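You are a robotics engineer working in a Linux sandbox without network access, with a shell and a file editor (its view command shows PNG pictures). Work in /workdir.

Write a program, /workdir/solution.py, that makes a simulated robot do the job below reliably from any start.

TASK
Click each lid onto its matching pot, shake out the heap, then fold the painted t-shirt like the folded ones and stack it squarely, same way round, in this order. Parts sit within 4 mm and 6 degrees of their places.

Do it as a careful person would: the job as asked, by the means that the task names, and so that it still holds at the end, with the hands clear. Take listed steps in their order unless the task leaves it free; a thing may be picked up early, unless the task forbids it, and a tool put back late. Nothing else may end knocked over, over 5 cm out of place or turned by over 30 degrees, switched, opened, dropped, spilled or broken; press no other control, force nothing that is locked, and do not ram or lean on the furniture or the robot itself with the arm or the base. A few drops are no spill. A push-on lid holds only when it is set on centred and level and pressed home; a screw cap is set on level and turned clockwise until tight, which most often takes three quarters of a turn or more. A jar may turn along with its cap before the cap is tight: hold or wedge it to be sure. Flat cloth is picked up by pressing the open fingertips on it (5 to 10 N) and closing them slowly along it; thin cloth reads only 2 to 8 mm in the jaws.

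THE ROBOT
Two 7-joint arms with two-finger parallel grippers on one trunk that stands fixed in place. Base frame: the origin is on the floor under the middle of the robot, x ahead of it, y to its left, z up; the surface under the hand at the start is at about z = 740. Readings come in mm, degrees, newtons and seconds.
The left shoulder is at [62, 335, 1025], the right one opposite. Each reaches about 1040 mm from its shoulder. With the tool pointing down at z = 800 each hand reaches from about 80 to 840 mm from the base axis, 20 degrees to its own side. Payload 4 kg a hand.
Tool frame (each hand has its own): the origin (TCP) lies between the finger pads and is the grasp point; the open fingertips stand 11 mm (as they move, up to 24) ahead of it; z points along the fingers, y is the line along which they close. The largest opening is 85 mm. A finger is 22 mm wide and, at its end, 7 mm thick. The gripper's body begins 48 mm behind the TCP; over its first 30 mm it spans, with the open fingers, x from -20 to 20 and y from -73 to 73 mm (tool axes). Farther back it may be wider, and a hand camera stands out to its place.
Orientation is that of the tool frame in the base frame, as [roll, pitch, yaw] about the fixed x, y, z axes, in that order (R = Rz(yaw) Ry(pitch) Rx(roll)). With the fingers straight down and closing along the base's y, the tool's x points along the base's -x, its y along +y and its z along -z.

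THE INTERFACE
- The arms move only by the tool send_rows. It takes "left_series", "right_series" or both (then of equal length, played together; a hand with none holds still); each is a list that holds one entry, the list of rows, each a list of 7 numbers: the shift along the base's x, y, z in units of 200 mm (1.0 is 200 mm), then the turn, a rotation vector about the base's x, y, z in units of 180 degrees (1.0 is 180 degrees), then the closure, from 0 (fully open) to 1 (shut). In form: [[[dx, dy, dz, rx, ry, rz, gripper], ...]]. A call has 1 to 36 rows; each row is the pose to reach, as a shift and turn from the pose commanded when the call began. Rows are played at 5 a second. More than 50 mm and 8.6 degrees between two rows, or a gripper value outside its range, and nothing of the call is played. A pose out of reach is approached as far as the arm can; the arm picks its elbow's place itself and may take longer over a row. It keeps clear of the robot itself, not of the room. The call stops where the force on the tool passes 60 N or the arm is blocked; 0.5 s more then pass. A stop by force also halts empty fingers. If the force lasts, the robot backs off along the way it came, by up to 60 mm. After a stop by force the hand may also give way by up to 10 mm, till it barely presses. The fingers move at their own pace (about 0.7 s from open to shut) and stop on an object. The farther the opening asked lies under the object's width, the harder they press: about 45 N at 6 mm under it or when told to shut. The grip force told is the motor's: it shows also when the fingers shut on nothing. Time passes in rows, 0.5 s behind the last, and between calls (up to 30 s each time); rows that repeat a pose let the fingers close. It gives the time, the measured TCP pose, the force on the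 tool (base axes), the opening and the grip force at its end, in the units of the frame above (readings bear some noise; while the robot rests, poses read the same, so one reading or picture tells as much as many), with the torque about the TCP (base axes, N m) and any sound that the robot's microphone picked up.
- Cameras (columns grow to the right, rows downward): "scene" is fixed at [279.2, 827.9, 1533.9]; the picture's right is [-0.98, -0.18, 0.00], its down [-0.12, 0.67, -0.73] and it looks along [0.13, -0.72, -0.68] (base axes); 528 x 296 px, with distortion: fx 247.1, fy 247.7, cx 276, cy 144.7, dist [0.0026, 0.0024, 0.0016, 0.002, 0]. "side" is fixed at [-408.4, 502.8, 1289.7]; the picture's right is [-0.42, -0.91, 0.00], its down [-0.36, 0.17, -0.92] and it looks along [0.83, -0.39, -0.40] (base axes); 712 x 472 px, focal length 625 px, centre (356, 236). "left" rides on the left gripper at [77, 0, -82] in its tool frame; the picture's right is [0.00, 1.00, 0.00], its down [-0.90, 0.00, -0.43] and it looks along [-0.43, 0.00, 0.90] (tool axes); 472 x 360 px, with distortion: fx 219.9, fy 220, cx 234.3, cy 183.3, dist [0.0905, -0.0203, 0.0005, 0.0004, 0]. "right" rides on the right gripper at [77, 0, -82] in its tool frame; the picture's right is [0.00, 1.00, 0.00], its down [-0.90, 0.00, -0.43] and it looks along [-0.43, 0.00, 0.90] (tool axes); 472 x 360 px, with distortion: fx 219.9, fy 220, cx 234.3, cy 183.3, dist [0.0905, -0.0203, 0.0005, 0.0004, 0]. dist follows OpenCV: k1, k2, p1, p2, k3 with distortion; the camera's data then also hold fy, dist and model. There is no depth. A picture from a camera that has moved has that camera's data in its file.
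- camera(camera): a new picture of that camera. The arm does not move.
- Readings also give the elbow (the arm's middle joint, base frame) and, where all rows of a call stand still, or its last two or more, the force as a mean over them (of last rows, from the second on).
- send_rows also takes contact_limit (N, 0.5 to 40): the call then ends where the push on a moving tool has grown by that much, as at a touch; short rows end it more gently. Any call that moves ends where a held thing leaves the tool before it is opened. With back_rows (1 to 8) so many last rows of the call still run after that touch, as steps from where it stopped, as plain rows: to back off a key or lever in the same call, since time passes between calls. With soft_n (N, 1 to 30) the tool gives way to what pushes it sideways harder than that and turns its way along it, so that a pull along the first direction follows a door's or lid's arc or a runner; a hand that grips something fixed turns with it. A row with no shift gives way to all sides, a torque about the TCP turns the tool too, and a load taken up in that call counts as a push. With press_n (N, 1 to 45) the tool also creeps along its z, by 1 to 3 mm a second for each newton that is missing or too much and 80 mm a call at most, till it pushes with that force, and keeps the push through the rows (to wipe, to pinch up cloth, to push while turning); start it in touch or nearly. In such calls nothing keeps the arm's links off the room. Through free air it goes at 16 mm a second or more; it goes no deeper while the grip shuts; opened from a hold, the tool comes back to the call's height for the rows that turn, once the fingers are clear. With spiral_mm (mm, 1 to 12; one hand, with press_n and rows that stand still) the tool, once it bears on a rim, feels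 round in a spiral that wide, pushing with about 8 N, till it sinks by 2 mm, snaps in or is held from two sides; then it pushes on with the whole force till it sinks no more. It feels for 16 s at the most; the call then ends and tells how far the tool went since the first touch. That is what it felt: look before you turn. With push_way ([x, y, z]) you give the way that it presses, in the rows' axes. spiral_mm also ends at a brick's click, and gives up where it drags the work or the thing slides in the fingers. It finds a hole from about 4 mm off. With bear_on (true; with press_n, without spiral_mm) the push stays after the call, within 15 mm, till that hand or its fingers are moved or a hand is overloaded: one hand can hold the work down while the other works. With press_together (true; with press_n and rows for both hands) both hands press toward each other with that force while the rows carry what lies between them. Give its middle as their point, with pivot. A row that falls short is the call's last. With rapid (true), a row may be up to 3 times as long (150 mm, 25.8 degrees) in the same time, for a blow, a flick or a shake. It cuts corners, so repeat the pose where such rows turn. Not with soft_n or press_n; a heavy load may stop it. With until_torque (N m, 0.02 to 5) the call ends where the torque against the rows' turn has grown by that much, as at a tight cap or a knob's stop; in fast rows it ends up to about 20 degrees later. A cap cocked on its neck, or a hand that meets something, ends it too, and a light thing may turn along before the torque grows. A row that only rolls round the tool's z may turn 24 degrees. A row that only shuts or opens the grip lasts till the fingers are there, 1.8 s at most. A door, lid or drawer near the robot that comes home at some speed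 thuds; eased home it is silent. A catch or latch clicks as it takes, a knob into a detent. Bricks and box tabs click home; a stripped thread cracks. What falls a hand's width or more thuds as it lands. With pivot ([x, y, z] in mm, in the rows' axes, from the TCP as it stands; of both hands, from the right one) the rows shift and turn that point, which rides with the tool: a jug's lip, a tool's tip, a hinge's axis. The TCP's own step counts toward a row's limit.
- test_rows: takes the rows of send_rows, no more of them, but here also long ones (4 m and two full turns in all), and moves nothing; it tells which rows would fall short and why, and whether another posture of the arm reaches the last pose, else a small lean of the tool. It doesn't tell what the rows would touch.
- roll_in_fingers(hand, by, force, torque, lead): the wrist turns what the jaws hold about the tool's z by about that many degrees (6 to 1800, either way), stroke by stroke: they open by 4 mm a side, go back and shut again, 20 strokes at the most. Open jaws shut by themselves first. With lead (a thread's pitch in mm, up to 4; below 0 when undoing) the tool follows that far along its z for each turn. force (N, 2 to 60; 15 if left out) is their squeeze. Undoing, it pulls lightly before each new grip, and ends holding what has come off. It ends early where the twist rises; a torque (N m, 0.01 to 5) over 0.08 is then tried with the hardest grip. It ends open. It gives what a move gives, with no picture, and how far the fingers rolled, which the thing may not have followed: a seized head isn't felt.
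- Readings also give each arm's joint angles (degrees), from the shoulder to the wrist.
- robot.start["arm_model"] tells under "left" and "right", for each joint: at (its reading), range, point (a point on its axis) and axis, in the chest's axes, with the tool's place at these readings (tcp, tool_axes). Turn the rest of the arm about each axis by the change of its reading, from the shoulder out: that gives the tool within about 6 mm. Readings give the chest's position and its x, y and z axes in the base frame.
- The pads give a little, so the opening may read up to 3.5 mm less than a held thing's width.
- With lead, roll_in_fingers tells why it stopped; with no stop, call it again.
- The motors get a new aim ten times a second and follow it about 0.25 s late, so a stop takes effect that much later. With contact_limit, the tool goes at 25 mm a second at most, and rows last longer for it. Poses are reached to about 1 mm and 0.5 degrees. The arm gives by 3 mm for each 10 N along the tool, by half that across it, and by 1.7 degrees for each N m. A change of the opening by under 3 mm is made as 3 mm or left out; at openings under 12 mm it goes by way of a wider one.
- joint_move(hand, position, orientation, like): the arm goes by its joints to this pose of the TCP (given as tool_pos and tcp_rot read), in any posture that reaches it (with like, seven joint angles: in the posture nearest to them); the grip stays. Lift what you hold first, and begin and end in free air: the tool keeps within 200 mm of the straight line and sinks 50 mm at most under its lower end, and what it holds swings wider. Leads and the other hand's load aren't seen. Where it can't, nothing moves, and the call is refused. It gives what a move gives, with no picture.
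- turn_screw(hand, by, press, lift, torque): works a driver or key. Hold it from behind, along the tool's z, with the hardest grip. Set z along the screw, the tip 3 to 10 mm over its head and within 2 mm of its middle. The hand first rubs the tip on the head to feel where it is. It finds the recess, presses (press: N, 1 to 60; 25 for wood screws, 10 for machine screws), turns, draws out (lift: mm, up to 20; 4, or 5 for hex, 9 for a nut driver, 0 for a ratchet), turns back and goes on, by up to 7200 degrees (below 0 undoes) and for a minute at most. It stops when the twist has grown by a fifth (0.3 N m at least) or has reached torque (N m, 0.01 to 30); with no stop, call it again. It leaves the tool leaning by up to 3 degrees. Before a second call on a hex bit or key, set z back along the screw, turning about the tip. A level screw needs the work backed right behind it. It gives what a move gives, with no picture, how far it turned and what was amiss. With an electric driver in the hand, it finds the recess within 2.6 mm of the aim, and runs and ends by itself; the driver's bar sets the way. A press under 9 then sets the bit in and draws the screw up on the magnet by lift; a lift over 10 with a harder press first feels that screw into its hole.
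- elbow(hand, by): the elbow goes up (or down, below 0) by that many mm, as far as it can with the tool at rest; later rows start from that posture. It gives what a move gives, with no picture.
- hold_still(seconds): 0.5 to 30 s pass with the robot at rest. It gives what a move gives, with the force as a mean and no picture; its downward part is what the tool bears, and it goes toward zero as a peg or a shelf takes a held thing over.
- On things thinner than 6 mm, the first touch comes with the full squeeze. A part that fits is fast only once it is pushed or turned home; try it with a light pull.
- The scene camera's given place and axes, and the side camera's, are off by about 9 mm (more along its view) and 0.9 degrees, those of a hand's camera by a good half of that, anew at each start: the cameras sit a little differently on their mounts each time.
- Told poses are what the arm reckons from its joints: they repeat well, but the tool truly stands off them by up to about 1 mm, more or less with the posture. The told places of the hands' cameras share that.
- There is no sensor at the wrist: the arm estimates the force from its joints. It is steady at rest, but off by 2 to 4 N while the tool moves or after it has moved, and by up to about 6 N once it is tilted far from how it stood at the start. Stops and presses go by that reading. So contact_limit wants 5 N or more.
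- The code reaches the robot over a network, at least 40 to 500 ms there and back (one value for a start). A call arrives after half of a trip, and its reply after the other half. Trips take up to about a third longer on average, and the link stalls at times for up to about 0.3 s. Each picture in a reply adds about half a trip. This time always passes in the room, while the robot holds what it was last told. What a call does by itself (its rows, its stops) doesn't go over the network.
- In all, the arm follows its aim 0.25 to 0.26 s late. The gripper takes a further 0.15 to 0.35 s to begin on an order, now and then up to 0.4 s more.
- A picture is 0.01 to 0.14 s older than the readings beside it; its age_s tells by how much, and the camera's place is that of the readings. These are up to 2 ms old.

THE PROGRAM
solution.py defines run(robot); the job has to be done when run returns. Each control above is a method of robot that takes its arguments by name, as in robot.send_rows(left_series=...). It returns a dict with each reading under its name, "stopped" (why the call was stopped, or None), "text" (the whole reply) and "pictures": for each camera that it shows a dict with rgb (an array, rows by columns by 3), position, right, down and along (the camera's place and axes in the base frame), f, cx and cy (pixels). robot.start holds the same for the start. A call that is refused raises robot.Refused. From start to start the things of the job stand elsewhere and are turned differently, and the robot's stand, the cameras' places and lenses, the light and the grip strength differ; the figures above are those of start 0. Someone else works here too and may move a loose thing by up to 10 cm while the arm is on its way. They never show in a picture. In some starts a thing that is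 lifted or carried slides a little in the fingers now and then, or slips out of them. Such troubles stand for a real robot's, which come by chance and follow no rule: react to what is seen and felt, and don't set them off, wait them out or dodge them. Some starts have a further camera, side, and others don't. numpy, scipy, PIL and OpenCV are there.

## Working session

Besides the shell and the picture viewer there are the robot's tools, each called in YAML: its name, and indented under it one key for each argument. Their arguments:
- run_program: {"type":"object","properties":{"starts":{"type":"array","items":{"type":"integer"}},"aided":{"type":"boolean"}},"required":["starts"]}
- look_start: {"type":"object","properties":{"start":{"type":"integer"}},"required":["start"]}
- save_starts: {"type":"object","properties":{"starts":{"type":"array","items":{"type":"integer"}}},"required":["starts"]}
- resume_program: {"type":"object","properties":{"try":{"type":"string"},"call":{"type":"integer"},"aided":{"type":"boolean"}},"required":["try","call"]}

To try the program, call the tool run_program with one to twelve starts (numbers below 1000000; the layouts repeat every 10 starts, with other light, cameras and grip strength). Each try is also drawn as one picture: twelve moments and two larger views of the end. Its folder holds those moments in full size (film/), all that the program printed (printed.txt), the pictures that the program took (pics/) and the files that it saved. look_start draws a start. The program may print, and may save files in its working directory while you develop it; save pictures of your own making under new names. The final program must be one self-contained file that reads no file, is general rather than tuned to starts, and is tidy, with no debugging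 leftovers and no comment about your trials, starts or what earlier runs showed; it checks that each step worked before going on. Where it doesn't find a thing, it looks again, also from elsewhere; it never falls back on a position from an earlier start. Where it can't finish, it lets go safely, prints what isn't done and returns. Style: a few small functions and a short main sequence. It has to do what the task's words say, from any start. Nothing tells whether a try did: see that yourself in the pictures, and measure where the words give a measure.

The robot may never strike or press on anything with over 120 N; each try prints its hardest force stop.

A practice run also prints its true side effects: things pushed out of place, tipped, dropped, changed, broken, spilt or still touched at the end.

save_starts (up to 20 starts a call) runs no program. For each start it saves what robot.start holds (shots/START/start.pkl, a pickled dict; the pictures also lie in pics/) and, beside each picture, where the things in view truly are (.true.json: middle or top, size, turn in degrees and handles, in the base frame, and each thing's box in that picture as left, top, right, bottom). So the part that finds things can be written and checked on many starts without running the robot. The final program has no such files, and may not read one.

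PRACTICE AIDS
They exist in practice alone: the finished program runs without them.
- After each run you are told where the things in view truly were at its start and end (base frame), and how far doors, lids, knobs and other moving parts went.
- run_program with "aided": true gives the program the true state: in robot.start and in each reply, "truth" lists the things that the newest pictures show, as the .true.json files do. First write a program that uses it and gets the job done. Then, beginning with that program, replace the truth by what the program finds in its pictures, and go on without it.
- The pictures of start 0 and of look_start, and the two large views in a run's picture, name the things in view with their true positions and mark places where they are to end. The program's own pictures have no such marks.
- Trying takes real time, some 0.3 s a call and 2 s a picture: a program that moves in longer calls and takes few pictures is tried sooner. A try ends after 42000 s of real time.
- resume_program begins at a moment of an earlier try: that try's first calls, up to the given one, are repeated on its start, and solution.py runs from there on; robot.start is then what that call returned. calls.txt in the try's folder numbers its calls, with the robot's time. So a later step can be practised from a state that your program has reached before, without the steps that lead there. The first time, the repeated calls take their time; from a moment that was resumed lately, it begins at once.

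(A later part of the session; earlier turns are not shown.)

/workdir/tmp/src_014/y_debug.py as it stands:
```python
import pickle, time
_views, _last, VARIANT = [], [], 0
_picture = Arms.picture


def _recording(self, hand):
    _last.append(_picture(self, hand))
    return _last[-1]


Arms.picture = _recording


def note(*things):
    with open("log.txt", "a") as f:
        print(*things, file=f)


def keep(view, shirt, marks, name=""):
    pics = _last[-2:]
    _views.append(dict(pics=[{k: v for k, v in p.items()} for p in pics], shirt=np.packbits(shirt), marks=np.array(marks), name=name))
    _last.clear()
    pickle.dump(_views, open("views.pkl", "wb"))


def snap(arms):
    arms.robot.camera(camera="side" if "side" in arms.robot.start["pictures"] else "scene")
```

```bash
cd /workdir; cat src/g_cloth_moves.py; cat src/b_arms.py
```

```text
# ---------------------------------------------------------------- handling cloth

SIDE = {LEFT: 1, RIGHT: -1}
OTHER = {LEFT: RIGHT, RIGHT: LEFT}
PINCH_GAP = 36.0
HAND_CORNERS = np.array([[x, side * y, z] for x, y, z in ((100, 45, -85), (0, 62, -40), (0, 48, -250), (-48, 0, -250)) for side in (-1, 1)])


def pinch_pose(hand, place, yaw, slant=0, z=TABLE, gap=PINCH_GAP):
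    """Both open fingertips on the cloth, the tool leaning across them by the slant, or as nearly as it reaches."""
    for lean in sorted(range(-48, 49, 2), key=lambda lean: abs(lean - slant)):
        tip = attitude(yaw, lean * heading(yaw)).apply([np.clip(-lean, -9, 9), 0, tip_ahead(gap)])
        goal = pose([*place, z] - tip, yaw, lean * heading(yaw), gap)
        if abs(overreach(hand, goal[:3], goal[4:6])) < 1:
            return goal


def easy_pinch(hand, place, closing, wall):
    """A pinch that closes along this bearing, as nearly as reach and the wall allow."""
    def cost(goal):
        room = (goal[:3] + attitude(goal[3], goal[4:6]).apply(HAND_CORNERS))[:, 1].min() - wall
        awkward = max(0, abs(goal[3] - bearing(place - SHOULDER[hand][:2])) - 135)
        return (0.5 * abs(nearest_turn(goal[3] + 90 - closing, 0, 180)) + np.hypot(*goal[4:6]) + 0.02 * abs(goal[3] - 15 * SIDE[hand])
                + awkward + 2 * max(0, 20 - room))

    yaws = nearest_turn(closing, 0, 15) + np.arange(-120, 121, 15)
    goals = [pinch_pose(hand, place, yaw, slant) for yaw in yaws for slant in (-24, -12, 0, 12, 24)]
    return min((goal for goal in goals if goal is not None), key=cost, default=None)


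def check_held(arms, hands):
    if not set(hands) <= set(arms.holders()):
        raise Trouble("the cloth is not in the fingers")


def jaw_rows(start, gaps, still):
    """Poses in which the fingertips stay level and the finger on the side `still` stays in its place."""
    return [but(start, gap=gap, by=np.r_[(start[6] - gap) / 2 * np.asarray(still, float), 0]
                - (tip_ahead(gap) - tip_ahead(start[6])) * pointing(start[4:6])) for gap in gaps]


def pinch(arms, goals, still=(0, 0), force=7, wait=2):
    """Press the open fingertips on the cloth for so many rows, and close them along it."""
    if any(goal is None for goal in goals.values()):
        raise Trouble("the shirt is out of reach")
    if list(goals) == [RIGHT] and goals[RIGHT][1] < -300:
        arms.travel({RIGHT: but(goals[RIGHT], y=-150, z=TABLE + 250)})  # turning the hand swings the elbow: do it away from the wall
    arms.travel({hand: but(goal, by=(0, 0, 50)) for hand, goal in goals.items()}, TABLE + 150)
    arms.move({hand: [but(goal, by=(0, 0, 20)), but(goal, by=(0, 0, 8))] for hand, goal in goals.items()}, step=30)
    gap = max(goal[6] for goal in goals.values())
    gaps = [gap] * wait + [*np.linspace(gap, 0, int(gap / 8) + 1)]
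    arms.play({hand: jaw_rows(arms.at(hand), gaps, still) for hand in goals}, press_n=force, push_way=[0, 0, -1])
    note("pinch", arms.readings["t"], *[(h, g.round().tolist(), (arms.at(h) - g)[:3].round(1).tolist(), arms.gap(h), arms.readings[h + "_force"]) for h, g in goals.items()], arms.readings["stopped"])
    snap(arms)
    check_held(arms, goals)


def let_go(arms, hands, outward=(0, 0), sweep=0):
    """Open the fingers outward, push the pinched ridge over by the sweep and lift clear."""
    opening = {hand: jaw_rows(arms.at(hand), (12, 24, PINCH_GAP, PINCH_GAP), -np.asarray(outward)) for hand in hands}
    over = sweep * np.asarray(outward)
    arms.move({hand: rows + [but(rows[-1], by=(*over, 0)), but(rows[-1], by=(*over, 70))] for hand, rows in opening.items()}, step=[12] * 5 + [45])


def shake(arms, hands):
    swings = [(0, 0, 70), (0, 0, -50)] * 2 + [(-60, 0, 0), (50, 0, 0), (-50, 0, 0), (0, 0, 0), (0, 0, 0)]
    arms.play({hand: [reachable(hand, but(arms.at(hand), by=by)) for by in swings] for hand in hands}, rapid=True)
    note("shaken", arms.readings["t"], [arms.gap(h) for h in hands])
    snap(arms)
    check_held(arms, hands)


def hang(arms, places, height):
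    """Lift what the hands hold until it hangs free under these places."""
    turn = 90 - bearing(arms.at(LEFT) - arms.at(RIGHT))
    yaws = {hand: np.clip(arms.at(hand)[3] + turn, -110, 110) if len(places) == 2 else 0 for hand in places}
    arms.move({hand: [but(arms.at(hand), by=(0, 0, 130)), pose([*place, height], yaws[hand], (20, 0), 0)]
               for hand, place in places.items()}, step=[45, 60])


def lay(arms, ends, way, length, z=TABLE + 35, drag=1.2):
    """Let hanging cloth touch the table and draw it out flat, the hands ending over these places."""
    back = np.r_[-drag * length * heading(way), length]
    low = {hand: pose([*end, z], arms.at(hand)[3], (0, 0), 0) for hand, end in ends.items()}
    arms.move({hand: [but(goal, by=back + [0, 0, 15]), but(goal, by=back), goal] for hand, goal in low.items()}, step=[60, 10, 42])
    note("laid", arms.readings["t"], [arms.gap(h) for h in ends])
    snap(arms)


def put_down(arms):
    """Lower whatever cloth the hands hold toward the table, and let go."""
    if arms.holders():
        arms.move({hand: but(arms.at(hand), z=min(arms.at(hand)[2], TABLE + 150)) for hand in arms.holders()})
    let_go(arms, HANDS)


# ---------------------------------------------------------------- the arms

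PARKED = {LEFT: pose([380, 600, 1120], 0, (10, 10)), RIGHT: pose([420, -300, 1120], 0, (10, 0))}


class Arms:
    """Moves the hands through poses and takes their pictures."""

    def __init__(self, robot):
        self.robot, self.readings = robot, robot.start
        self.grip = {hand: OPEN if self.gap(hand) > 80 else 0.0 for hand in HANDS}
        self.heard = []
        self.mounts = {hand: np.zeros(6) for hand in HANDS}

    def gap(self, hand):
        return self.readings[hand + "_finger_gap"]

    def holders(self):
        """The hands that are shut on cloth."""
        return [hand for hand in HANDS if self.grip[hand] == 0 and self.gap(hand) > 1.2]

    def rotation(self, hand):
        return Rotation.from_euler("xyz", self.readings[hand + "_tcp_rot"], degrees=True)

    def at(self, hand):
        return pose_of(self.readings[hand + "_tool_pos"], self.rotation(hand), self.grip[hand])

    def play(self, rows, **options):
        """Send poses as rows, 36 to a call; returns why the robot stopped, or None."""
        for first in range(0, len(next(iter(rows.values()))), 36):
            series = {}
            for hand, poses in rows.items():
                place, undo, poses = self.at(hand)[:3], self.rotation(hand).inv(), poses[first:first + 36]
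                series[hand + "_series"] = [[np.r_[(p[:3] - place) / 200, (attitude(p[3], p[4:6]) * undo).as_rotvec() / np.pi,
                                                   1 - p[6] / OPEN].tolist() for p in poses]]
                self.grip[hand] = poses[-1][6]
            self.readings = self.robot.send_rows(**series, **options)
            self.heard += [line for line in self.readings["text"].splitlines() if line.startswith("heard")]
            if self.readings["stopped"]:
                return self.readings["stopped"]

    def move(self, ways, step=45, **options):
        """Lead each hand through its poses, the hands in step, by at most `step` mm a row."""
        ways = {hand: [self.at(hand)] + [reachable(hand, p) for p in np.atleast_2d(way)] for hand, way in ways.items()}
        legs, rapid = max(map(len, ways.values())) - 1, bool(np.max(step) > 45)
        rows = {hand: [] for hand in ways}
        for leg, pace in enumerate(np.broadcast_to(step, legs)):
            ends = {hand: (way[min(leg, len(way) - 1)], way[min(leg + 1, len(way) - 1)]) for hand, way in ways.items()}
            count = max(max(np.linalg.norm((b - a)[:3]) / pace, np.linalg.norm((b - a)[3:6]) / (16 if rapid else 5.5), 1)
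                        for a, b in ends.values())
            for hand, (a, b) in ends.items():
                rows[hand] += [reachable(hand, but(p, gap=b[6])) for p in np.linspace(a, b, int(np.ceil(count)) + 1)[1:]]
        stop = self.play(rows, rapid=rapid, **options)
        if not options:
            self.settle({hand: way[-1] for hand, way in ways.items()}, stop)
        return stop

    def settle(self, goals, stop):
        """Make up what a hand that started under load fell short by; anything worse is trouble."""
        missed = max(np.linalg.norm(self.at(hand)[:3] - goal[:3]) for hand, goal in goals.items())
        if stop or missed > 45:
            raise Trouble(f"a hand did not get where it was sent: {stop or 'out of reach'} {missed} {goals}")
        if missed > 10:
            note("short", missed, goals)
            self.play({hand: [goal] for hand, goal in goals.items()}, rapid=True)

    def raise_elbow(self, hand):
        """Bring an elbow that has swung out back over the line from shoulder to wrist."""
        now = self.at(hand)
        sideways = unit(np.cross([0, 0, 1], now[:3] - WRIST_BACK * pointing(now[4:6]) - SHOULDER[hand]))
        swing = (self.readings[hand + "_elbow"] - SHOULDER[hand]) @ sideways
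        note("elbow", hand, round(swing), self.readings[hand + "_elbow"], now.round().tolist(), self.readings[hand + "_joint angles"])
        if abs(swing) > 130 or (hand == RIGHT and swing < -55):
            self.readings = self.robot.elbow(hand=hand, by=200)
            note("raised", self.readings[hand + "_elbow"], self.readings["t"])

    def travel(self, ways, clear=TABLE + 190):
        """Go quickly to a pose, over everything that stands on the table."""
        detours = {}
        for hand, goal in ways.items():
            self.raise_elbow(hand)
            start = self.at(hand)
            detours[hand] = [but(start, z=max(start[2], clear)), but(goal, z=max(goal[2], clear)), goal]
        self.move(detours, step=90)

    def unwind(self, hand, goal):
        """Go to a pose in the posture that leaves the wrist free to turn both ways."""
        self.readings = self.robot.joint_move(hand=hand, position=goal[:3].tolist(), like=[0, 25, 0, 75, 0, 60, 0],
                                              orientation=attitude(goal[3], goal[4:6]).as_euler("xyz", degrees=True).tolist())

    def park(self, hand):
        """Take a hand out of the way, and there unwind an arm that has wound itself up."""
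        self.travel({hand: PARKED[hand]})
        if abs(self.readings[hand + "_joint angles"][2]) > 60:
            self.unwind(hand, PARKED[hand])
            note("unwound", hand, self.readings["t"], self.readings[hand + "_joint angles"])

    def picture(self, hand):
        self.robot.hold_still(seconds=0.5)
        picture = self.robot.camera(camera=hand)["pictures"][hand]
        return remounted(dict(picture, hand=hand, gap=self.gap(hand)), self.mounts[hand])

    def look(self, hand, target, distance, yaw=0.0, lean=(0, 0), clear=TABLE + 190):
        self.travel({hand: view_of(hand, target, distance, yaw, lean)}, clear)
        return self.picture(hand)
```

```bash
cd /workdir; cat src/h_spread.py; cat m_x.py; cat src/y_debug.py
```

```text
# ---------------------------------------------------------------- the bench

def overhead(hand, x, y, z=1290, lean=25):
    """The pose that has the camera over this place; with a lean of 25 it looks straight down."""
    return reachable(hand, pose([x, y, z] - attitude(0, (lean, 0)).apply(CAMERA_IN_TOOL), 0, (lean, 0)))


def look_down(arms, places):
    arms.travel({hand: overhead(hand, *place) for hand, place in places.items()})
    return [arms.picture(hand) for hand in places]


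def folded_in(view):
    """The middle of the most rectangular thing of a folded shirt's size that shows the print, or None."""
    labels, count = ndimage.label(cv2.morphologyEx(np.uint8(view.things), cv2.MORPH_OPEN, disk(25)))
    best, found = 0.84, None
    for mask in (labels == k + 1 for k in range(count)):
        middle, sides, _ = cv2.minAreaRect(np.float32(outline_of(mask)))
        fill = area(mask) / max(np.prod(sides), 1)
        if fill > best and 150 < min(sides) and max(sides) < 290 and area(mask & view.sky) > 1000:
            best, found = fill, np.array(middle)
    return found


class Pile:
    """The folded shirts at a place: their frame, size and outline, and the sky of the topmost print."""

    def __init__(self, arms, place, name="pile"):
        pictures = [look_down(arms, {RIGHT: (min(place[0] + 85, 700), y, 1230, 0)})[0] for y in (max(place[1] - 90, -400), place[1] + 160)]
        around = np.linalg.norm(WORKTOP.xy - place, axis=2) < 190
        skies = [largest(TopView([picture], TABLE + 40).sky & around) for picture in pictures]
        keep(None, around, [place], name)
        if not all(1000 < area(sky) < 9000 for sky in skies):
            raise Trouble("no print shows on the pile")
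        eyes = np.array([picture["position"] for picture in pictures])
        spots = np.array([WORKTOP.xy[sky].mean(0) for sky in skies])
        slopes = (eyes[:, :2] - spots) / (eyes[:, 2:] - TABLE - 40)
        rise = np.clip((spots[1] - spots[0])[1] / (slopes[0] - slopes[1])[1], -40, 120)
        self.top, self.sky = TABLE + 40 + rise, spots[0] + rise * slopes[0]
        things = np.all([TopView([picture], self.top).things for picture in pictures], 0)
        self.mask = largest(cv2.morphologyEx(np.uint8(things & around), cv2.MORPH_OPEN, disk(8)))
        middle, _, angle = cv2.minAreaRect(np.float32(outline_of(self.mask)))
        self.frame = Frame(middle, nearest_turn(angle, bearing(middle - self.sky), 90))
        self.width, self.length = np.ptp(self.frame.local(outline_of(self.mask)), axis=0)
        note("packet", name, arms.readings["t"], np.round(middle), round(self.frame.bearing, 1), round(self.width), round(self.length), round(self.top, 1), self.frame.local(self.sky).round())


class Bench:
    """What stands on the table besides the shirt, and where there is room to work."""

    def __init__(self, arms, paints):
        self.paints = np.min([np.linalg.norm(WORKTOP.xy - disc.centre[:2], axis=2) for disc in paints], 0) < 55
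        self.wall = WORKTOP.xy[self.find_pile(arms).table > 0][:, 1].min() - 15
        left_limit, right_limit = min(disc.centre[1] for disc in paints) - 35, WORKTOP.xy[self.pile.mask][:, 1].max()
        self.middle = min(max(right_limit + 205, 30), left_limit - 200)
        note("bench", self.middle, self.wall)

    def find_pile(self, arms):
        """Measure the pile; returns the view in which it was found."""
        arms.park(LEFT)
        for x, y in ((540, -300), (440, -120), (620, -200)):
            view = TopView(look_down(arms, {RIGHT: (x, y, 1290, 0)}), TABLE + 40)
            if (place := folded_in(view)) is not None:
                self.pile = Pile(arms, place)
                return view
        raise Trouble("the pile is not to be seen")

    def look_for_shirt(self, arms, places):
        """A top view from these places, and the shirt's mask in it."""
        taken = self.paints | (depth_in(self.pile.mask) > -32)
        for places in (places, {hand: (620, 300 * SIDE[hand]) for hand in HANDS if hand not in arms.holders()}):
            view = TopView(look_down(arms, places))
            shirt = largest(cv2.morphologyEx(np.uint8(view.things & ~taken), cv2.MORPH_OPEN, disk(8)))
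            if area(shirt) > 20000:
                return view, shirt
        raise Trouble("the shirt is not to be seen")

    def look(self, arms):
        return self.look_for_shirt(arms, {LEFT: (500, self.middle + 160), RIGHT: (540, self.middle - 160, 1280, 0)})


# ---------------------------------------------------------------- spreading the shirt

def pinch_tips(arms, bench, shirt, tips):
    """Pinch the cloth just inside these tips of its outline; farther in where that catches too little."""
    for inset in (27, 42, 55):
        goals = {}
        for hand, tip in tips.items():
            inward = unit(WORKTOP.xy[shirt & (np.linalg.norm(WORKTOP.xy - tip, axis=2) < 2 * inset)].mean(0) - tip)
            goals[hand] = easy_pinch(hand, tip + inset * inward, bearing(inward), bench.wall)
        with suppress(Trouble):
            pinch(arms, goals)
        tips = {hand: tip for hand, tip in tips.items() if arms.grip[hand] or arms.gap(hand) < 2.2}
        if not tips:
            return
        let_go(arms, tips)
    raise Trouble("the fingers do not catch the cloth")


def outlying_tip(shirt, bench, hand):
    """The tip that sticks out farthest, of those that are easy to get at."""
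    edge, middle = outline_of(shirt), WORKTOP.xy[shirt].mean(0)
    stretch = np.linalg.norm(edge - SHOULDER[hand][:2], axis=1)
    merit = np.linalg.norm(edge - middle, axis=1) - 0.5 * np.maximum(stretch - 700, 0) - 2 * np.maximum(bench.wall + 35 - edge[:, 1], 0)
    return edge[np.argmax(merit)]


def take_far_tip(arms, bench, holder):
    """Shake what one hand holds, trail it over the table and take its farthest tip with the other."""
    free, side = OTHER[holder], SIDE[holder]
    arms.travel({free: overhead(free, 520, -side * 330, 1200, 15)})
    hang(arms, {holder: (660, side * 150)}, TABLE + 540)
    shake(arms, [holder])
    lay(arms, {holder: (730, side * 290)}, side * 90, 450, z=TABLE + 70, drag=1.1)
    view, shirt = bench.look_for_shirt(arms, {free: (540, -side * 140, 1200)})
    edge = outline_of(shirt)
    spans = np.linalg.norm(edge - arms.at(holder)[:2], axis=1) * (side * edge[:, 1] < 200)
    keep(view, shirt, [edge[np.argmax(spans)]])
    pinch_tips(arms, bench, shirt, {free: edge[np.argmax(spans)]})


def shake_out(arms, bench, way, length, end_x, slack=0):
    """Lift the shirt with both hands, pull it taut, shake it and lay it out along x."""
    half = np.linalg.norm(arms.at(LEFT)[:3] - arms.at(RIGHT)[:3]) / 2
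    hang(arms, {hand: (620, bench.middle + SIDE[hand] * (half - 5)) for hand in HANDS}, TABLE + length + 90)
    if slack:
        stop = arms.move({hand: but(arms.at(hand), by=(0, SIDE[hand] * slack, 0)) for hand in HANDS}, step=10, contact_limit=5)
        note("stretch", half, [arms.at(h)[1] for h in HANDS], bool(stop), [arms.readings[h + "_force"] for h in HANDS])
        half = (arms.at(LEFT)[1] - arms.at(RIGHT)[1]) / 2 - 4
    shake(arms, HANDS)
    lay(arms, {hand: (end_x, bench.middle + SIDE[hand] * half) for hand in HANDS}, way, length)


def lay_by_tips(arms, bench):
    shake_out(arms, bench, 0, 340, 780, slack=40)
    let_go(arms, HANDS)


def open_from(arms, bench, holder):
    """Open the shirt from wherever this hand holds it, by two tips that lie far apart."""
    take_far_tip(arms, bench, holder)
    note("span", np.linalg.norm((arms.at(LEFT) - arms.at(RIGHT))[:2]))
    if np.linalg.norm((arms.at(LEFT) - arms.at(RIGHT))[:2]) < 345:
        let_go(arms, [holder])
        take_far_tip(arms, bench, OTHER[holder])
    lay_by_tips(arms, bench)


def open_heap(arms, bench, shirt):
    """Open the shirt, however it lies, beginning at an outlying tip."""
    x, y = WORKTOP.xy[shirt].mean(0)
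    hand = LEFT if y > 0 else RIGHT
    arms.park(OTHER[hand])
    view, shirt = bench.look_for_shirt(arms, {hand: (np.clip(x - 150, 480, 600), np.clip(y, -330, 330))})
    tip = outlying_tip(shirt, bench, hand)
    keep(view, shirt, [tip])
    pinch_tips(arms, bench, shirt, {hand: tip})
    open_from(arms, bench, hand)


def open_diagonal(arms, bench, shirt):
    """A shirt that was laid out by a cuff and a hem corner shows its other cuff as a sharp corner toward the robot."""
    edge = outline_of(shirt)
    bluntness = WORKTOP.at(cv2.filter2D(np.float32(shirt), -1, disk(45) / disk(45).sum()), edge)
    cuff = edge[np.argmin(edge[:, 0] + 400 * bluntness + 1000 * (edge[:, 0] > edge[:, 0].min() + 80))]
    other = edge[np.argmax(np.linalg.norm(edge - cuff, axis=1))]
    keep(None, shirt, [cuff, other])
    pinch_tips(arms, bench, shirt, dict(zip(HANDS, sorted([cuff, other], key=lambda tip: -tip[1]))))
    lay_by_tips(arms, bench)


def swap_sides(arms, bench, shirt, hem):
    """Take a cuff with the hand of the other side, so that the shirt comes to lie the other way round."""
    edge = outline_of(shirt)
    across, down = hem.local(edge).T
    cuffs = sorted((edge[np.argmax(side * across * (down < 260))] for side in (-1, 1)), key=lambda cuff: cuff[1])
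    hand, cuff = min(zip(HANDS, cuffs), key=lambda c: np.linalg.norm(c[1] - SHOULDER[c[0]][:2]))
    keep(None, shirt, [cuff])
    arms.park(OTHER[hand])
    pinch_tips(arms, bench, shirt, {hand: cuff})
    take_far_tip(arms, bench, hand)
    lay_by_tips(arms, bench)


def hem_corners(shirt, hem):
    """Places just inside the hem's corners, the left one first."""
    edge, places = outline_of(shirt), []
    for side in (-1, 1):
        near = edge[np.argsort(np.linalg.norm(edge - hem.place(np.array(HEM_CORNER) * [side, 1]), axis=1))[:30]]
        places.append(near[np.argmax(hem.local(near) @ [side, 1])] + 18 * hem.up - 26 * side * hem.across)
    return sorted(places, key=lambda place: -place[1])


def lay_by_hem(arms, bench, shirt, hem):
    """Lay the shirt out from its hem, which ends toward the robot."""
    keep(None, shirt, hem_corners(shirt, hem))
    pinch(arms, {hand: easy_pinch(hand, corner, hem.bearing + 90, bench.wall) for hand, corner in zip(HANDS, hem_corners(shirt, hem))})
    shake_out(arms, bench, 180, 440, 365)
    let_go(arms, HANDS)


def hem_of(shirt):
    """The shirt's frame as its hem gives it, if the hem lies open toward the robot; else None."""
    if area(shirt) > 70000:
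        hem, miss = match_outline(shirt, HEM_PART)
        note("hem", round(miss, 1), hem.origin.round(), round(hem.bearing))
        if miss < 5 and abs(hem.bearing) < 35:
            return hem


def flat_frame(shirt, hem):
    """The shirt's frame if it lies flat from hem to collar and from cuff to cuff; else None."""
    top, miss = match_outline(shirt, TOP_PART)
    spine = top.origin - hem.place(HEM)
    frame = Frame(top.origin, bearing(spine))
    sleeves = [half_widths(shirt, frame, side, [125])[0] for side in (-1, 1)]
    note("flat?", round(miss, 1), top.origin.round(), round(top.bearing), np.linalg.norm(spine).round(), round(bearing(spine)), np.round(sleeves))
    straight = abs(frame.bearing) < 15 and abs(top.bearing - frame.bearing) < 12
    if miss < 5 and straight and abs(np.linalg.norm(spine) - HEM[1]) < 25 and min(sleeves) > 170:
        return frame


def spread_shirt(arms, bench):
    """Shake the shirt out till it lies flat and face up; returns its frame."""
    holders = arms.holders()
    if holders:
        open_from(arms, bench, holders[0])
    hem_lays, tip_lays = 0, len(holders)
    for _ in range(12):
        view, shirt = bench.look(arms)
        hem, face_up = hem_of(shirt), area(view.printed & shirt) > 1200
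        note("view", arms.readings["t"], area(view.printed & shirt), area(shirt))
        if hem and face_up and (frame := flat_frame(shirt, hem)):
            keep(view, shirt, [frame.origin], "flat")
            return frame
        if hem and hem_lays and not face_up:
            swap_sides(arms, bench, shirt, hem)
            hem_lays, tip_lays = 0, 1
        elif hem and hem_lays < 2:
            lay_by_hem(arms, bench, shirt, hem)
            hem_lays, tip_lays = hem_lays + 1, 0
        elif 0 < tip_lays < 3 and area(shirt) > 55000:
            open_diagonal(arms, bench, shirt)
            tip_lays += 1
        else:
            open_heap(arms, bench, shirt)
            hem_lays, tip_lays = 0, 1
    raise Trouble("the shirt does not come to lie flat")


def run(robot):
    global VARIANT
    VARIANT = CHOICE.get(round(robot.start["left_tool_pos"][0] + robot.start["pictures"]["scene"]["position"][0], 1), 0)
    note("variant", VARIANT)
    FLIP.extend([(), ("red",), ("yellow",), ("blue",)][VARIANT >> 2 & 3])
    arms = Arms(robot)
    arms.unwind(LEFT, view_of(LEFT, np.array([470, 450, TABLE]), 450))
    arms.unwind(RIGHT, PARKED[RIGHT])
    lids, pots = survey_paints(arms)
    paints = [*lids.values(), *pots.values()]
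    try:
        cap_pots(arms, lids, pots)
    except Trouble as trouble:
        print(trouble)
        note("trouble", trouble)
    try:
        T0[0] = arms.readings["t"]
        bench = Bench(arms, paints)
        pickle.dump(arms.mounts, open("cal.pkl", "wb"))
        put_shirt_away(arms, bench)
    except (Trouble, Overtime) as trouble:
        print(repr(trouble))
import pickle, time
_views, _last, VARIANT, FLIP, T0 = [], [], 0, [], [0]
_picture = Arms.picture


def _recording(self, hand):
    _last.append(_picture(self, hand))
    return _last[-1]


Arms.picture = _recording


def note(*things):
    with open("log.txt", "a") as f:
        print(*things, file=f)


def keep(view, shirt, marks, name=""):
    pics = _last[-2:]
    _views.append(dict(pics=[{k: v for k, v in p.items()} for p in pics], shirt=np.packbits(shirt), marks=np.array(marks), name=name))
    _last.clear()
    pickle.dump(_views, open("views.pkl", "wb"))


def snap(arms):
    reply = arms.robot.camera(camera="side" if "side" in arms.robot.start["pictures"] else "scene")
    for thing in reply.get("truth") or []:
        if thing["name"] == "painted t-shirt":
            with open("truth.txt", "a") as f:
                print(arms.readings["t"], thing, file=f)


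def flip_once(lid):
    if lid.colour in FLIP:
        FLIP.remove(lid.colour)
        return True


class Overtime(Exception):
    pass


_play = Arms.play


def _timed(self, rows, **options):
    if T0[0] and self.readings["t"] > T0[0] + LIMIT and not self.holders():
        raise Overtime
    return _play(self, rows, **options)


Arms.play, LIMIT = _timed, 380
Trouble.__init__ = lambda self, text: (Exception.__init__(self, text), note("TROUBLE", text[:400]))[0]


def inspect(arms, pile):
    snap(arms)
    with suppress(Trouble):
        arms.park(RIGHT)
        arms.travel({RIGHT: but(PARKED[RIGHT], y=-380, z=1200)})
        target = np.array([*pile.frame.origin, pile.top + 10])
        for way in (-90, -120):
            arms.look(LEFT, target, 270, way, 68 * heading(way))
        keep(None, pile.mask, [pile.frame.origin], "inspect")
        arms.park(LEFT)
```

```bash
cd /workdir; for s in 52 57 58 63 62; do echo "=== $s"; awk '/^bench/{p=1} p' runs/016_start$s/log.txt | grep -v '^elbow' | cut -c1-330 | grep -n -A8 'flat?' | head -40; done
```

```text
=== 52
13:flat? 9.3 [830. 162.] 6 351.0 18 [298.  92.]
14-pinch 705.1 ('left', [518.0, 182.0, 763.0, 1.0, 0.0, 0.0, 36.0], [1.1, -1.3, 3.6], 2.4, [-0.5, -1.7, 6.8]) ('right', [520.0, -79.0, 763.0, 1.0, 0.0, 0.0, 36.0], [0.7, 1.5, 3.1], 3.6, [-1.1, 1.1, 6.6]) None
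15-shaken 714.3 [2.4, 3.6]
16-laid 720.9 [2.4, 3.6]
17-hem 2.4 [774.  74.] -1
18-view 727.4 4900.0 130725.0
19:flat? 5.0 [764. 147.] 13 429.0 9 [250. 123.]
20-pinch 741.4 ('left', [365.0, 199.0, 763.0, -1.0, 0.0, -0.0, 36.0], [1.5, -1.3, 3.4], 3.6, [0.2, -1.9, 6.0]) ('right', [358.0, -34.0, 763.0, -1.0, 0.0, -0.0, 36.0], [1.7, 1.9, 3.7], 4.3, [-1.7, 1.3, 8.2]) None
21-shaken 750.7 [3.6, 4.0]
22-laid 757.2 [3.6, 3.6]
23-raised [232.1, 322.2, 1409.2] 763.5
24-hem 3.4 [777.  73.] 0
25-view 766.0 4837.5 136587.5
26:flat? 2.5 [785.  84.] 3 443.0 2 [193. 185.]
27-pinch 784.1 ('left', [374.0, -10.0, 765.0, 2.0, 20.0, 1.0, 36.0], [-1.2, 16.3, 3.5], 5.5, [1.0, -1.6, 6.9]) ('right', [739.0, -5.0, 764.0, 2.0, 12.0, 0.0, 36.0], [0.3, 19.7, 3.2], 0.4, [-1.8, -1.1, 1.2]) None
28-TROUBLE the cloth is not in the fingers
29-shaken 795.9 [4.0]
30-laid 803.5 [3.6]
31-short 14.666530844165074 {'right': array([824.1512938 , -61.14005081, 814.60188132,  12.01562639,
32-        21.51799892,   4.57992602,  36.        ])}
33-pinch 823.5 ('right', [824.0, -61.0, 765.0, 12.0, 22.0, 5.0, 36.0], [0.0, 2.0, 6.1], 8.8, [-1.4, -0.1, 7.0]) None
34-span 360.6955087050572
=== 57
14:flat? 7.6 [849. -58.] -2 355.0 -12 [ 87. 326.]
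15-pinch 432.2 ('left', [505.0, 150.0, 763.0, 10.0, 0.0, 0.0, 36.0], [1.1, -1.8, 4.1], 3.6, [0.3, -0.6, 7.1]) ('right', [548.0, -109.0, 763.0, 10.0, 0.0, 0.0, 36.0], [0.7, 1.3, 3.4], 2.9, [-0.9, 0.6, 6.9]) None
16-shaken 439.4 [3.1, 2.9]
17-laid 444.9 [3.1, 2.9]
18-hem 1.9 [774.  28.] 0
19-view 450.0 4868.75 139493.75
20:flat? 3.0 [787.  33.] 1 448.0 0 [192. 178.]
21-pinch 463.3 ('left', [374.0, -54.0, 765.0, 0.0, 20.0, 0.0, 36.0], [-1.3, 15.5, 4.2], 3.6, [2.0, -0.6, 7.4]) ('right', [740.0, -56.0, 764.0, 0.0, 8.0, 0.0, 36.0], [2.7, 19.9, 3.2], 2.1, [-0.7, -1.9, 7.6]) None
22-fold 474.1 [[1, 1, 1, 1, 5, 5, 5, 5, 3, 2, 2, 2, 0, -1, -1, -1, -3, -4]] 6 454
23-print -4.89932150651595 243.95578369891467 1.0716503835213294
24-pinch 482.7 ('left', [365.0, 109.0, 765.0, 1.0, 20.0, 0.0, 36.0], [0.8, -18.6, 3.8], 2.1, [1.2, 2.0, 5.0]) ('right', [724.0, 122.0, 765.0, 1.0, 26.0, 1.0, 36.0], [1.8, -17.3, 3.8], 3.6, [0.4, -1.1, 8.7]) None
25-fold 493.9 [[25, 23, 20, 20, 26, 23, 21, 21, 24, 19, 19, 17, 12, 12, 13, 10, 6, 3], [3, -2, -6, -7, -7, -8, -8, -9, -9, -10, -10, -9, -8, -7, -4, -3, -3, -2]] 0 441
26-packet pile 506.1 [ 382. -367.] 27.3 178 212 778.6 [-5. 77.]
27-pinch 516.2 ('left', [552.0, 105.0, 753.0, 93.0, 1.0, -24.0, 85.0], [42.5, 6.9, 13.6], 0.0, [-2.9, -1.5, 11.0]) ('right', [560.0, -38.0, 750.0, -87.0, 0.0, -0.0, 85.0], [42.2, 3.9, 16.7], 5.7, [-2.8, -1.0, 9.8]) None
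28-TROUBLE the cloth is not in the fingers
=== 58
26:flat? 3.1 [785.  95.] 1 447.0 -1 [193. 190.]
27-pinch 398.2 ('left', [370.0, 28.0, 765.0, -1.0, 20.0, -0.0, 36.0], [0.8, 17.5, 3.8], 3.6, [2.1, -3.3, 4.7]) ('right', [735.0, 8.0, 764.0, -1.0, 12.0, -0.0, 36.0], [1.7, 18.3, 3.4], 7.9, [0.9, -1.1, 7.2]) None
28-fold 408.7 [[-6, -7, -5, -4, -2, -1, 0, -1, -2, -3, -2, 0, -1, 0, -1, 0, 1, -2]] 6 450
29-print -7.181212928709208 243.56524005626216 -1.754324326602977
30-pinch 417.5 ('left', [369.0, 176.0, 765.0, -2.0, 18.0, -1.0, 36.0], [-0.9, -18.1, 4.2], 0.0, [1.6, 0.0, 2.8]) ('right', [723.0, 177.0, 764.0, -2.0, 38.0, -1.0, 36.0], [-0.5, -16.9, 3.9], 7.2, [-0.2, -0.2, 7.4]) None
31-TROUBLE the cloth is not in the fingers
32-TROUBLE a hand did not get where it was sent: out of reach 306.63247593694064 {'left': array([ 466.84687307,  330.        , 1100.86501577,    0.        ,
33-         15.        ,    0.        ,   85.        ])}
34-TROUBLE a hand did not get where it was sent: out of reach 306.3584977709094 {'left': array([ 466.84687307,  330.        , 1100.86501577,    0.        ,
=== 63
13:flat? 6.6 [846. -61.] -4 351.0 -11 [ 87. 321.]
14-pinch 532.1 ('left', [505.0, 140.0, 763.0, 10.0, 0.0, 0.0, 36.0], [1.3, -0.7, 3.3], 2.9, [-0.3, -1.4, 7.4]) ('right', [551.0, -119.0, 763.0, 10.0, 0.0, 0.0, 36.0], [0.3, 2.3, 3.6], 4.0, [1.7, 2.9, 5.8]) None
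15-shaken 539.7 [2.9, 3.5]
16-laid 546.0 [2.9, 3.5]
17-hem 2.0 [771.  30.] 0
18-view 552.8 4875.0 139143.75
19:flat? 3.6 [779.  37.] 0 443.0 1 [203. 187.]
20-pinch 569.7 ('left', [367.0, -52.0, 765.0, 1.0, 20.0, 0.0, 36.0], [-1.4, 17.4, 3.4], 5.5, [-2.5, -0.9, 7.1]) ('right', [732.0, -51.0, 763.0, 1.0, 6.0, 0.0, 36.0], [0.7, 18.4, 3.7], 3.3, [1.4, -0.3, 6.6]) None
21-fold 582.7 [[-11, -11, -11, -6, -1, 4, 4, 2, 1, -1, -1, -3, -4, -4, -1, -3, -6, -6]] 9 448
22-print -4.552080317548146 241.791725102523 -3.1425034457674292
23-pinch 594.4 ('left', [357.0, 111.0, 765.0, 0.0, 20.0, 0.0, 36.0], [0.7, -17.5, 5.6], 0.0, [-0.5, -1.0, 1.7]) ('right', [717.0, 117.0, 765.0, 0.0, 24.0, 0.0, 36.0], [0.1, -16.6, 3.5], 4.0, [1.1, -0.8, 5.2]) None
24-TROUBLE the cloth is not in the fingers
25-TROUBLE a hand did not get where it was sent: out of reach 315.4952488880103 {'left': array([ 466.84687307,  330.        , 1100.86501577,    0.        ,
26-         15.        ,    0.        ,   85.        ])}
27-TROUBLE a hand did not get where it was sent: out of reach 315.43329121090244 {'left': array([ 466.84687307,  330.        , 1100.86501577,    0.        ,
=== 62
25:flat? 3.3 [787. 102.] 2 450.0 1 [204. 186.]
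26-pinch 726.8 ('left', [376.0, 17.0, 765.0, 1.0, 20.0, 1.0, 36.0], [0.8, 17.3, 3.9], 4.0, [0.8, 0.8, 9.6]) ('right', [740.0, 13.0, 764.0, 1.0, 14.0, 0.0, 36.0], [-0.7, 16.2, 3.6], 2.9, [-1.8, 1.1, 6.6]) None
27-fold 738.7 [[-8, -6, -6, -4, -2, -2, 0, 0, 2, 2, 0, -1, -1, -1, 1, 1, 1, 1]] 6 454
28-print 1.3380937577256447 243.45614797321497 -0.8381682576456564
29-pinch 749.6 ('left', [368.0, 171.0, 765.0, 0.0, 20.0, 0.0, 36.0], [0.0, -17.8, 4.4], 2.9, [2.1, 0.3, 8.2]) ('right', [722.0, 185.0, 764.0, 0.0, 38.0, 0.0, 36.0], [-0.5, -17.6, 4.3], 3.2, [-1.1, 2.1, 6.6]) None
30-TROUBLE a hand did not get where it was sent: out of reach 145.76405416768048 {'left': array([ 3.68404967e+02, -1.57913456e+01,  9.15863319e+02,  1.17812717e-01,
31-        2.01997702e+01,  1.37357480e-01,  0.00000000e+00]), 'right': array([ 7.22204967e+02, -1.09134559e+00,  9.14763319e+02, -6.14870859e-02,
32-        3.82006127e+01,  2.97902612e-01,  0.00000000e+00])}
33-short 13.101534672935626 {'left': array([3.68240753e+02, 9.73022384e+01, 8.92695585e+02, 1.77226960e-02,
```

```bash
cd /workdir; cat src/a_head.py src/f_cloth_view.py; cat sn.py v2.py
```

```text
"""Cap the paint pots, shake out the t-shirt, fold it and stack it on the pile.

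Lengths are in mm and angles in degrees, in the base frame. A hand's pose is the array
[x, y, z, yaw, lean_x, lean_y, gap]: the tool points down, is turned by yaw (at 0 its
camera is on the far side and it closes along y), then leans to point toward (lean_x, lean_y).
"""
from contextlib import suppress

import cv2
import numpy as np
from scipy import ndimage
from scipy.optimize import least_squares
from scipy.spatial.transform import Rotation

TABLE = 740.0
LEFT, RIGHT = HANDS = ("left", "right")
SHOULDER = {LEFT: np.array([62.0, 335.0, 1025.0]), RIGHT: np.array([62.0, -335.0, 1025.0])}
UPPER_ARM, FOREARM, WRIST_BACK, WRIST_RANGE, WRIST_BEND = 421.0, 314.0, 310.0, (256.0, 700.0), 106.0
CAMERA_IN_TOOL = np.array([77.0, 0.0, -82.0])
OPEN = 85.0


class Trouble(Exception):
    """A step did not work."""


# ---------------------------------------------------------------- geometry

def unit(v):
    return np.asarray(v, float) / max(np.linalg.norm(v), 1e-9)


def heading(degrees):
    return np.array([np.cos(np.radians(degrees)), np.sin(np.radians(degrees))])


def bearing(v):
    return np.degrees(np.arctan2(v[1], v[0]))


def turned(points, degrees):
    c, s = heading(degrees)
    return np.asarray(points, float) @ np.array([[c, s], [-s, c]])


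def nearest_turn(degrees, wanted, period=360):
    return wanted + (degrees - wanted + period / 2) % period - period / 2


def tilt(lean):
    return Rotation.from_rotvec([lean[1], -lean[0], 0], degrees=True)


def attitude(yaw, lean):
    return tilt(lean) * Rotation.from_euler("xz", [180, yaw], degrees=True)


def pose(place, yaw=0.0, lean=(0, 0), gap=OPEN):
    return np.array([*place, yaw, *lean, gap], float)


def pose_of(place, rotation, gap):
    way = rotation.apply([0, 0, 1.0])
    lean = unit(way[:2]) * np.degrees(np.arccos(np.clip(-way[2], -1, 1)))
    return pose(place, bearing((tilt(lean).inv() * rotation).apply([1.0, 0, 0])), lean, gap)


def but(old, by=(0, 0, 0), **changes):
    """A pose like `old`, shifted and with the named entries replaced."""
    entries = dict(x=0, y=1, z=2, xy=slice(0, 2), yaw=3, lean=slice(4, 6), gap=6)
    new = old.copy()
    for name, value in changes.items():
        new[entries[name]] = value
    new[:3] += by
    return new


def pointing(lean):
    down, level = heading(np.hypot(*lean))
    return np.r_[level * unit(lean), -down]


def tip_ahead(gap):
    """How far the fingertips stand ahead of the TCP at this opening."""
    return np.sqrt(57 ** 2 - (gap / 2 - 5) ** 2) - 32.6


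def overreach(hand, place, lean):
    """By how much the wrist would be too far out or too bent (above 0), or too near the shoulder (below 0)."""
    way = pointing(lean)
    wrist = place - WRIST_BACK * way - SHOULDER[hand]
    reach = np.linalg.norm(wrist)
    droop = np.arccos(np.clip((reach ** 2 + FOREARM ** 2 - UPPER_ARM ** 2) / (2 * reach * FOREARM), -1, 1))
    slope = np.arcsin(wrist[2] / reach) - droop
    bend = np.degrees(np.arccos(np.clip(way @ np.r_[np.cos(slope) * unit(wrist[:2]), np.sin(slope)], -1, 1)))
    return reach - np.clip(reach, *WRIST_RANGE) + 4 * max(0, bend - WRIST_BEND)


def reachable_lean(hand, place, lean=(0, 0)):
    """The lean nearest to the wanted one that keeps the wrist within easy reach."""
    lean, outward = np.array(lean, float), unit((place - SHOULDER[hand])[:2])
    for _ in range(60):
        excess = overreach(hand, place, lean)
        if abs(excess) < 1 or np.hypot(*lean) > 90:
            break
        lean += outward * np.clip(excess / 8, -5, 5)
    return lean


def reachable(hand, goal):
    return but(goal, lean=reachable_lean(hand, goal[:3], goal[4:6]))


def view_of(hand, target, distance, yaw=0.0, lean=(0, 0)):
    """A pose that shows the target in the part of the picture that the fingers leave free."""
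    for _ in range(3):
        turn = attitude(yaw, lean)
        place = target - turn.apply(distance * np.array([-0.18, 0, 0.983]) + CAMERA_IN_TOOL)
        lean = reachable_lean(hand, place, lean)
    return pose(place, yaw, lean)


# ---------------------------------------------------------------- seeing cloth

# Half the outline of the flat shirt: across from its middle line, and down from the collar's top.
NECK, COLLAR, COLLAR_BASE, SHOULDER_POINT = (0, 16), (50, 0), (56, 16), (132, 46)
CUFF_TOP, CUFF_BOTTOM, UNDERARM, HEM_CORNER, HEM = (245, 123), (186, 207), (151, 187), (155, 435), (0, 435)
HEM_PART = [HEM, HEM_CORNER, (153, 330)]
TOP_PART = [NECK, (30, 12), COLLAR, COLLAR_BASE, SHOULDER_POINT, (150, 58)]
WORKTOP = Plan((200, -760), (1040, 620), 2.5)


def disk(mm, plan=WORKTOP):
    return cv2.getStructuringElement(cv2.MORPH_ELLIPSE, (2 * round(mm / plan.step) + 1,) * 2)


def largest(mask):
    labels, count = ndimage.label(mask)
    return labels == 1 + np.argmax(np.bincount(labels.ravel(), minlength=2)[1:])


def depth_in(mask, plan=WORKTOP):
    """For each cell, how far inside the mask it lies (below 0 outside)."""
    mask = np.uint8(mask)
    return plan.step * (cv2.distanceTransform(mask, cv2.DIST_L2, 5) - cv2.distanceTransform(1 - mask, cv2.DIST_L2, 5) + 0.5 - mask)


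def tints(picture):
    """How much warmer, and how much greener, than the bare table each pixel is."""
    logs = np.log(cv2.GaussianBlur(without_fingers(picture, picture["rgb"]), (0, 0), 0.6) + 4)
    warmth, green = logs[..., 0] - logs[..., 2], logs[..., 1] - logs[..., ::2].mean(2)
    table = Plan((330, -480), (980, 480), 10)
    warm_values, green_values = table.of(picture, warmth, TABLE), table.of(picture, green, TABLE)
    wood = warm_values > np.nanpercentile(warm_values, 80) - 0.1
    return warmth - np.median(warm_values[wood]), green - np.median(green_values[wood])


class TopView:
    """What lies on the table, seen from above as if it lay at one height."""

    def __init__(self, pictures, z=TABLE + 3):
        maps = np.array([[WORKTOP.of(picture, tint, z) for tint in tints(picture)] for picture in pictures])
        (warmth, green), (count, _) = mean_of_views(maps)
        self.seen, self.printed = count > 0, green > 0.13
        self.sky = cv2.morphologyEx(np.uint8(warmth < -0.33), cv2.MORPH_CLOSE, disk(12)) > 0
        surely = cv2.dilate(cv2.morphologyEx(np.uint8(warmth < -0.165), cv2.MORPH_OPEN, disk(3)), disk(8)) > 0
        pale = (warmth < -0.12) & surely | self.printed | (green < -0.15)
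        table = np.argwhere(largest(cv2.morphologyEx(np.uint8(self.seen & ~pale), cv2.MORPH_OPEN, disk(10))))
        self.table = cv2.fillConvexPoly(np.zeros(pale.shape, np.uint8), cv2.convexHull(table[:, ::-1].astype(np.int32)), 1)
        pale = cv2.morphologyEx(np.uint8(pale) & cv2.erode(self.table, disk(12)), cv2.MORPH_CLOSE, disk(3))
        self.things = cv2.morphologyEx(np.uint8(ndimage.binary_fill_holes(pale)), cv2.MORPH_OPEN, disk(5)) > 0


def outline_of(mask):
    return WORKTOP.place(max(cv2.findContours(np.uint8(mask), cv2.RETR_EXTERNAL, cv2.CHAIN_APPROX_NONE)[0], key=len)[:, 0, ::-1])


def both_sides(half):
    """Points every 5 mm along a half outline and its mirror image, and their normals."""
    half = np.array(half, float)
    legs = [np.linspace(a, b, max(2, int(np.linalg.norm(b - a) / 5)), endpoint=False) for a, b in zip(half, half[1:])]
    points = np.vstack(legs)
    normals = np.vstack([[turned(unit(leg[1] - leg[0]), 90)] * len(leg) for leg in legs])
    normals *= np.sign(normals[0] @ (points[0] - [0, 220]))
    return np.vstack([points, points * [-1, 1]]), np.vstack([normals, normals * [-1, 1]])


class Frame:
    """Where a shirt lies: the place of its collar's top and the bearing from hem to collar."""

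    def __init__(self, origin, bearing_up):
        self.origin, self.bearing = np.array(origin, float), bearing_up
        self.up, self.across = heading(bearing_up), heading(bearing_up + 90)

    def place(self, points):
        return self.origin + np.asarray(points, float) @ [self.across, -self.up]

    def local(self, places):
        return (np.asarray(places) - self.origin) @ np.transpose([self.across, -self.up])


def match_outline(mask, half):
    """Lay a part of the shirt's outline on the mask's edge; returns its frame and its mean miss."""
    depth, edge = depth_in(mask), outline_of(mask)
    points, normals = both_sides(half)

    def misses(x):
        frame = Frame(x[:2], x[2])
        inner, outer = (WORKTOP.at(depth, frame.place((points + side * normals) * [x[3], 1])) for side in (-6, 6))
        return np.r_[(inner + outer) / 2, (inner - outer - 12) / 2]

    guesses = []
    for i in range(0, len(edge), 3):
        along = bearing(edge[(i + 22) % len(edge)] - edge[i - 22])
        for up in (along - 90, along + 90):
            guesses.append(np.r_[edge[i] + half[0][1] * heading(up), up, 0.97])
    guesses.sort(key=lambda x: np.minimum(np.abs(misses(x)), 25).mean())
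    bounds = [-np.inf] * 3 + [0.86], [np.inf] * 3 + [1.03]
    fit = min((least_squares(misses, x, bounds=bounds, x_scale=[3, 3, 1, 0.02], loss="soft_l1", f_scale=3, ftol=1e-3)
               for x in guesses[:8]), key=lambda f: f.cost)
    return Frame(fit.x[:2], nearest_turn(fit.x[2], 0)), 2 * np.abs(fit.fun).mean()


def half_widths(mask, frame, side, rows):
    """How far from the middle line the mask reaches on one side, at these distances below the collar."""
    across, down = frame.local(outline_of(mask)).T
    return np.array([(side * across[np.abs(down - row) < 10]).max(initial=0) for row in rows])


def ends_of(mask, frame):
    """How far below the frame's origin the mask begins and ends, near the middle line."""
    across, down = frame.local(outline_of(mask)).T
    down = down[np.abs(across) < 75]
    return down.min(initial=np.inf), down.max(initial=-np.inf)


def area(mask):
    return mask.sum() * WORKTOP.step ** 2


# usage: sn.py rundir from to [cols] [box] : side snapshots cropped
import sys
from tools import *
exec(open('src/a_head.py').read()+open('src/c_pics.py').read())
ims=[];lab=[]
for d in sys.argv[1].split(','):
    d='runs/'+d
    fs=sorted([f for f in glob.glob(d+'/pics/*.png') if 'side' in f or 'scene' in f],key=lambda f:int(os.path.basename(f).split('_')[0]))[2:]
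    for f in fs[int(sys.argv[2]):(int(sys.argv[3]) or None)]:
        p=loadpic(f); p.setdefault('dist',[0]*5); p.setdefault('fy',p['f'])
        box=eval(sys.argv[5]) if len(sys.argv)>5 else ((300,850),(-450,280),(740,1080))
        q=project(p,np.array([[x,y,z] for x in box[0] for y in box[1] for z in box[2]])); a=np.maximum(q.min(0),0).astype(int); b=q.max(0).astype(int)
        im=p['rgb'][a[1]:b[1],a[0]:b[0]]; k=1500/int(sys.argv[4])/im.shape[1]; ims.append(cv2.resize(im,None,fx=k,fy=k,interpolation=cv2.INTER_CUBIC)); lab.append(d[-2:]+':'+os.path.basename(f)[:3])
save('a.png',tile(ims,int(sys.argv[4]),lab))
# usage: v2.py RUN starts names -> named views
import sys
from v import *
def enh(im): 
    g=im.astype(np.float32); hi=np.percentile(g[g.sum(2)>0],99); return np.clip((g/hi-0.3)/0.7*255,0,255).astype(np.uint8)
if __name__=='__main__':
  ims=[];lab=[]; names=sys.argv[3].split(','); res=float(sys.argv[5]) if len(sys.argv)>5 else 1.0
  for s in sys.argv[2].split(','):
    d=f'runs/{sys.argv[1]}_start{s}'; V=pickle.load(open(d+'/views.pkl','rb'))
    for n in names:
        k=[v for v in V if v['name']==n]
        if not k: ims.append(np.zeros((10,10,3),np.uint8)); lab.append(''); continue
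        v=k[-1]
        if n in('pile','final','halved','slid'):
            c=v['marks'][0]; P=Plan(c-165,c+165,res); im=enh(topim(v['pics'][:1],P,{'pile':782,'final':800}.get(n,760),mode='near'))
        else:
            mid=v['marks'][0][1]; P=Plan((310,mid-248),(806,mid+248),1.5*res); im=enh(topim(v['pics'],P,mode='near'))
        ims.append(im[::-1,::-1]); lab.append(f'{s}:{n}')
  save('a.png',tile(ims,int(sys.argv[4]),lab))
```

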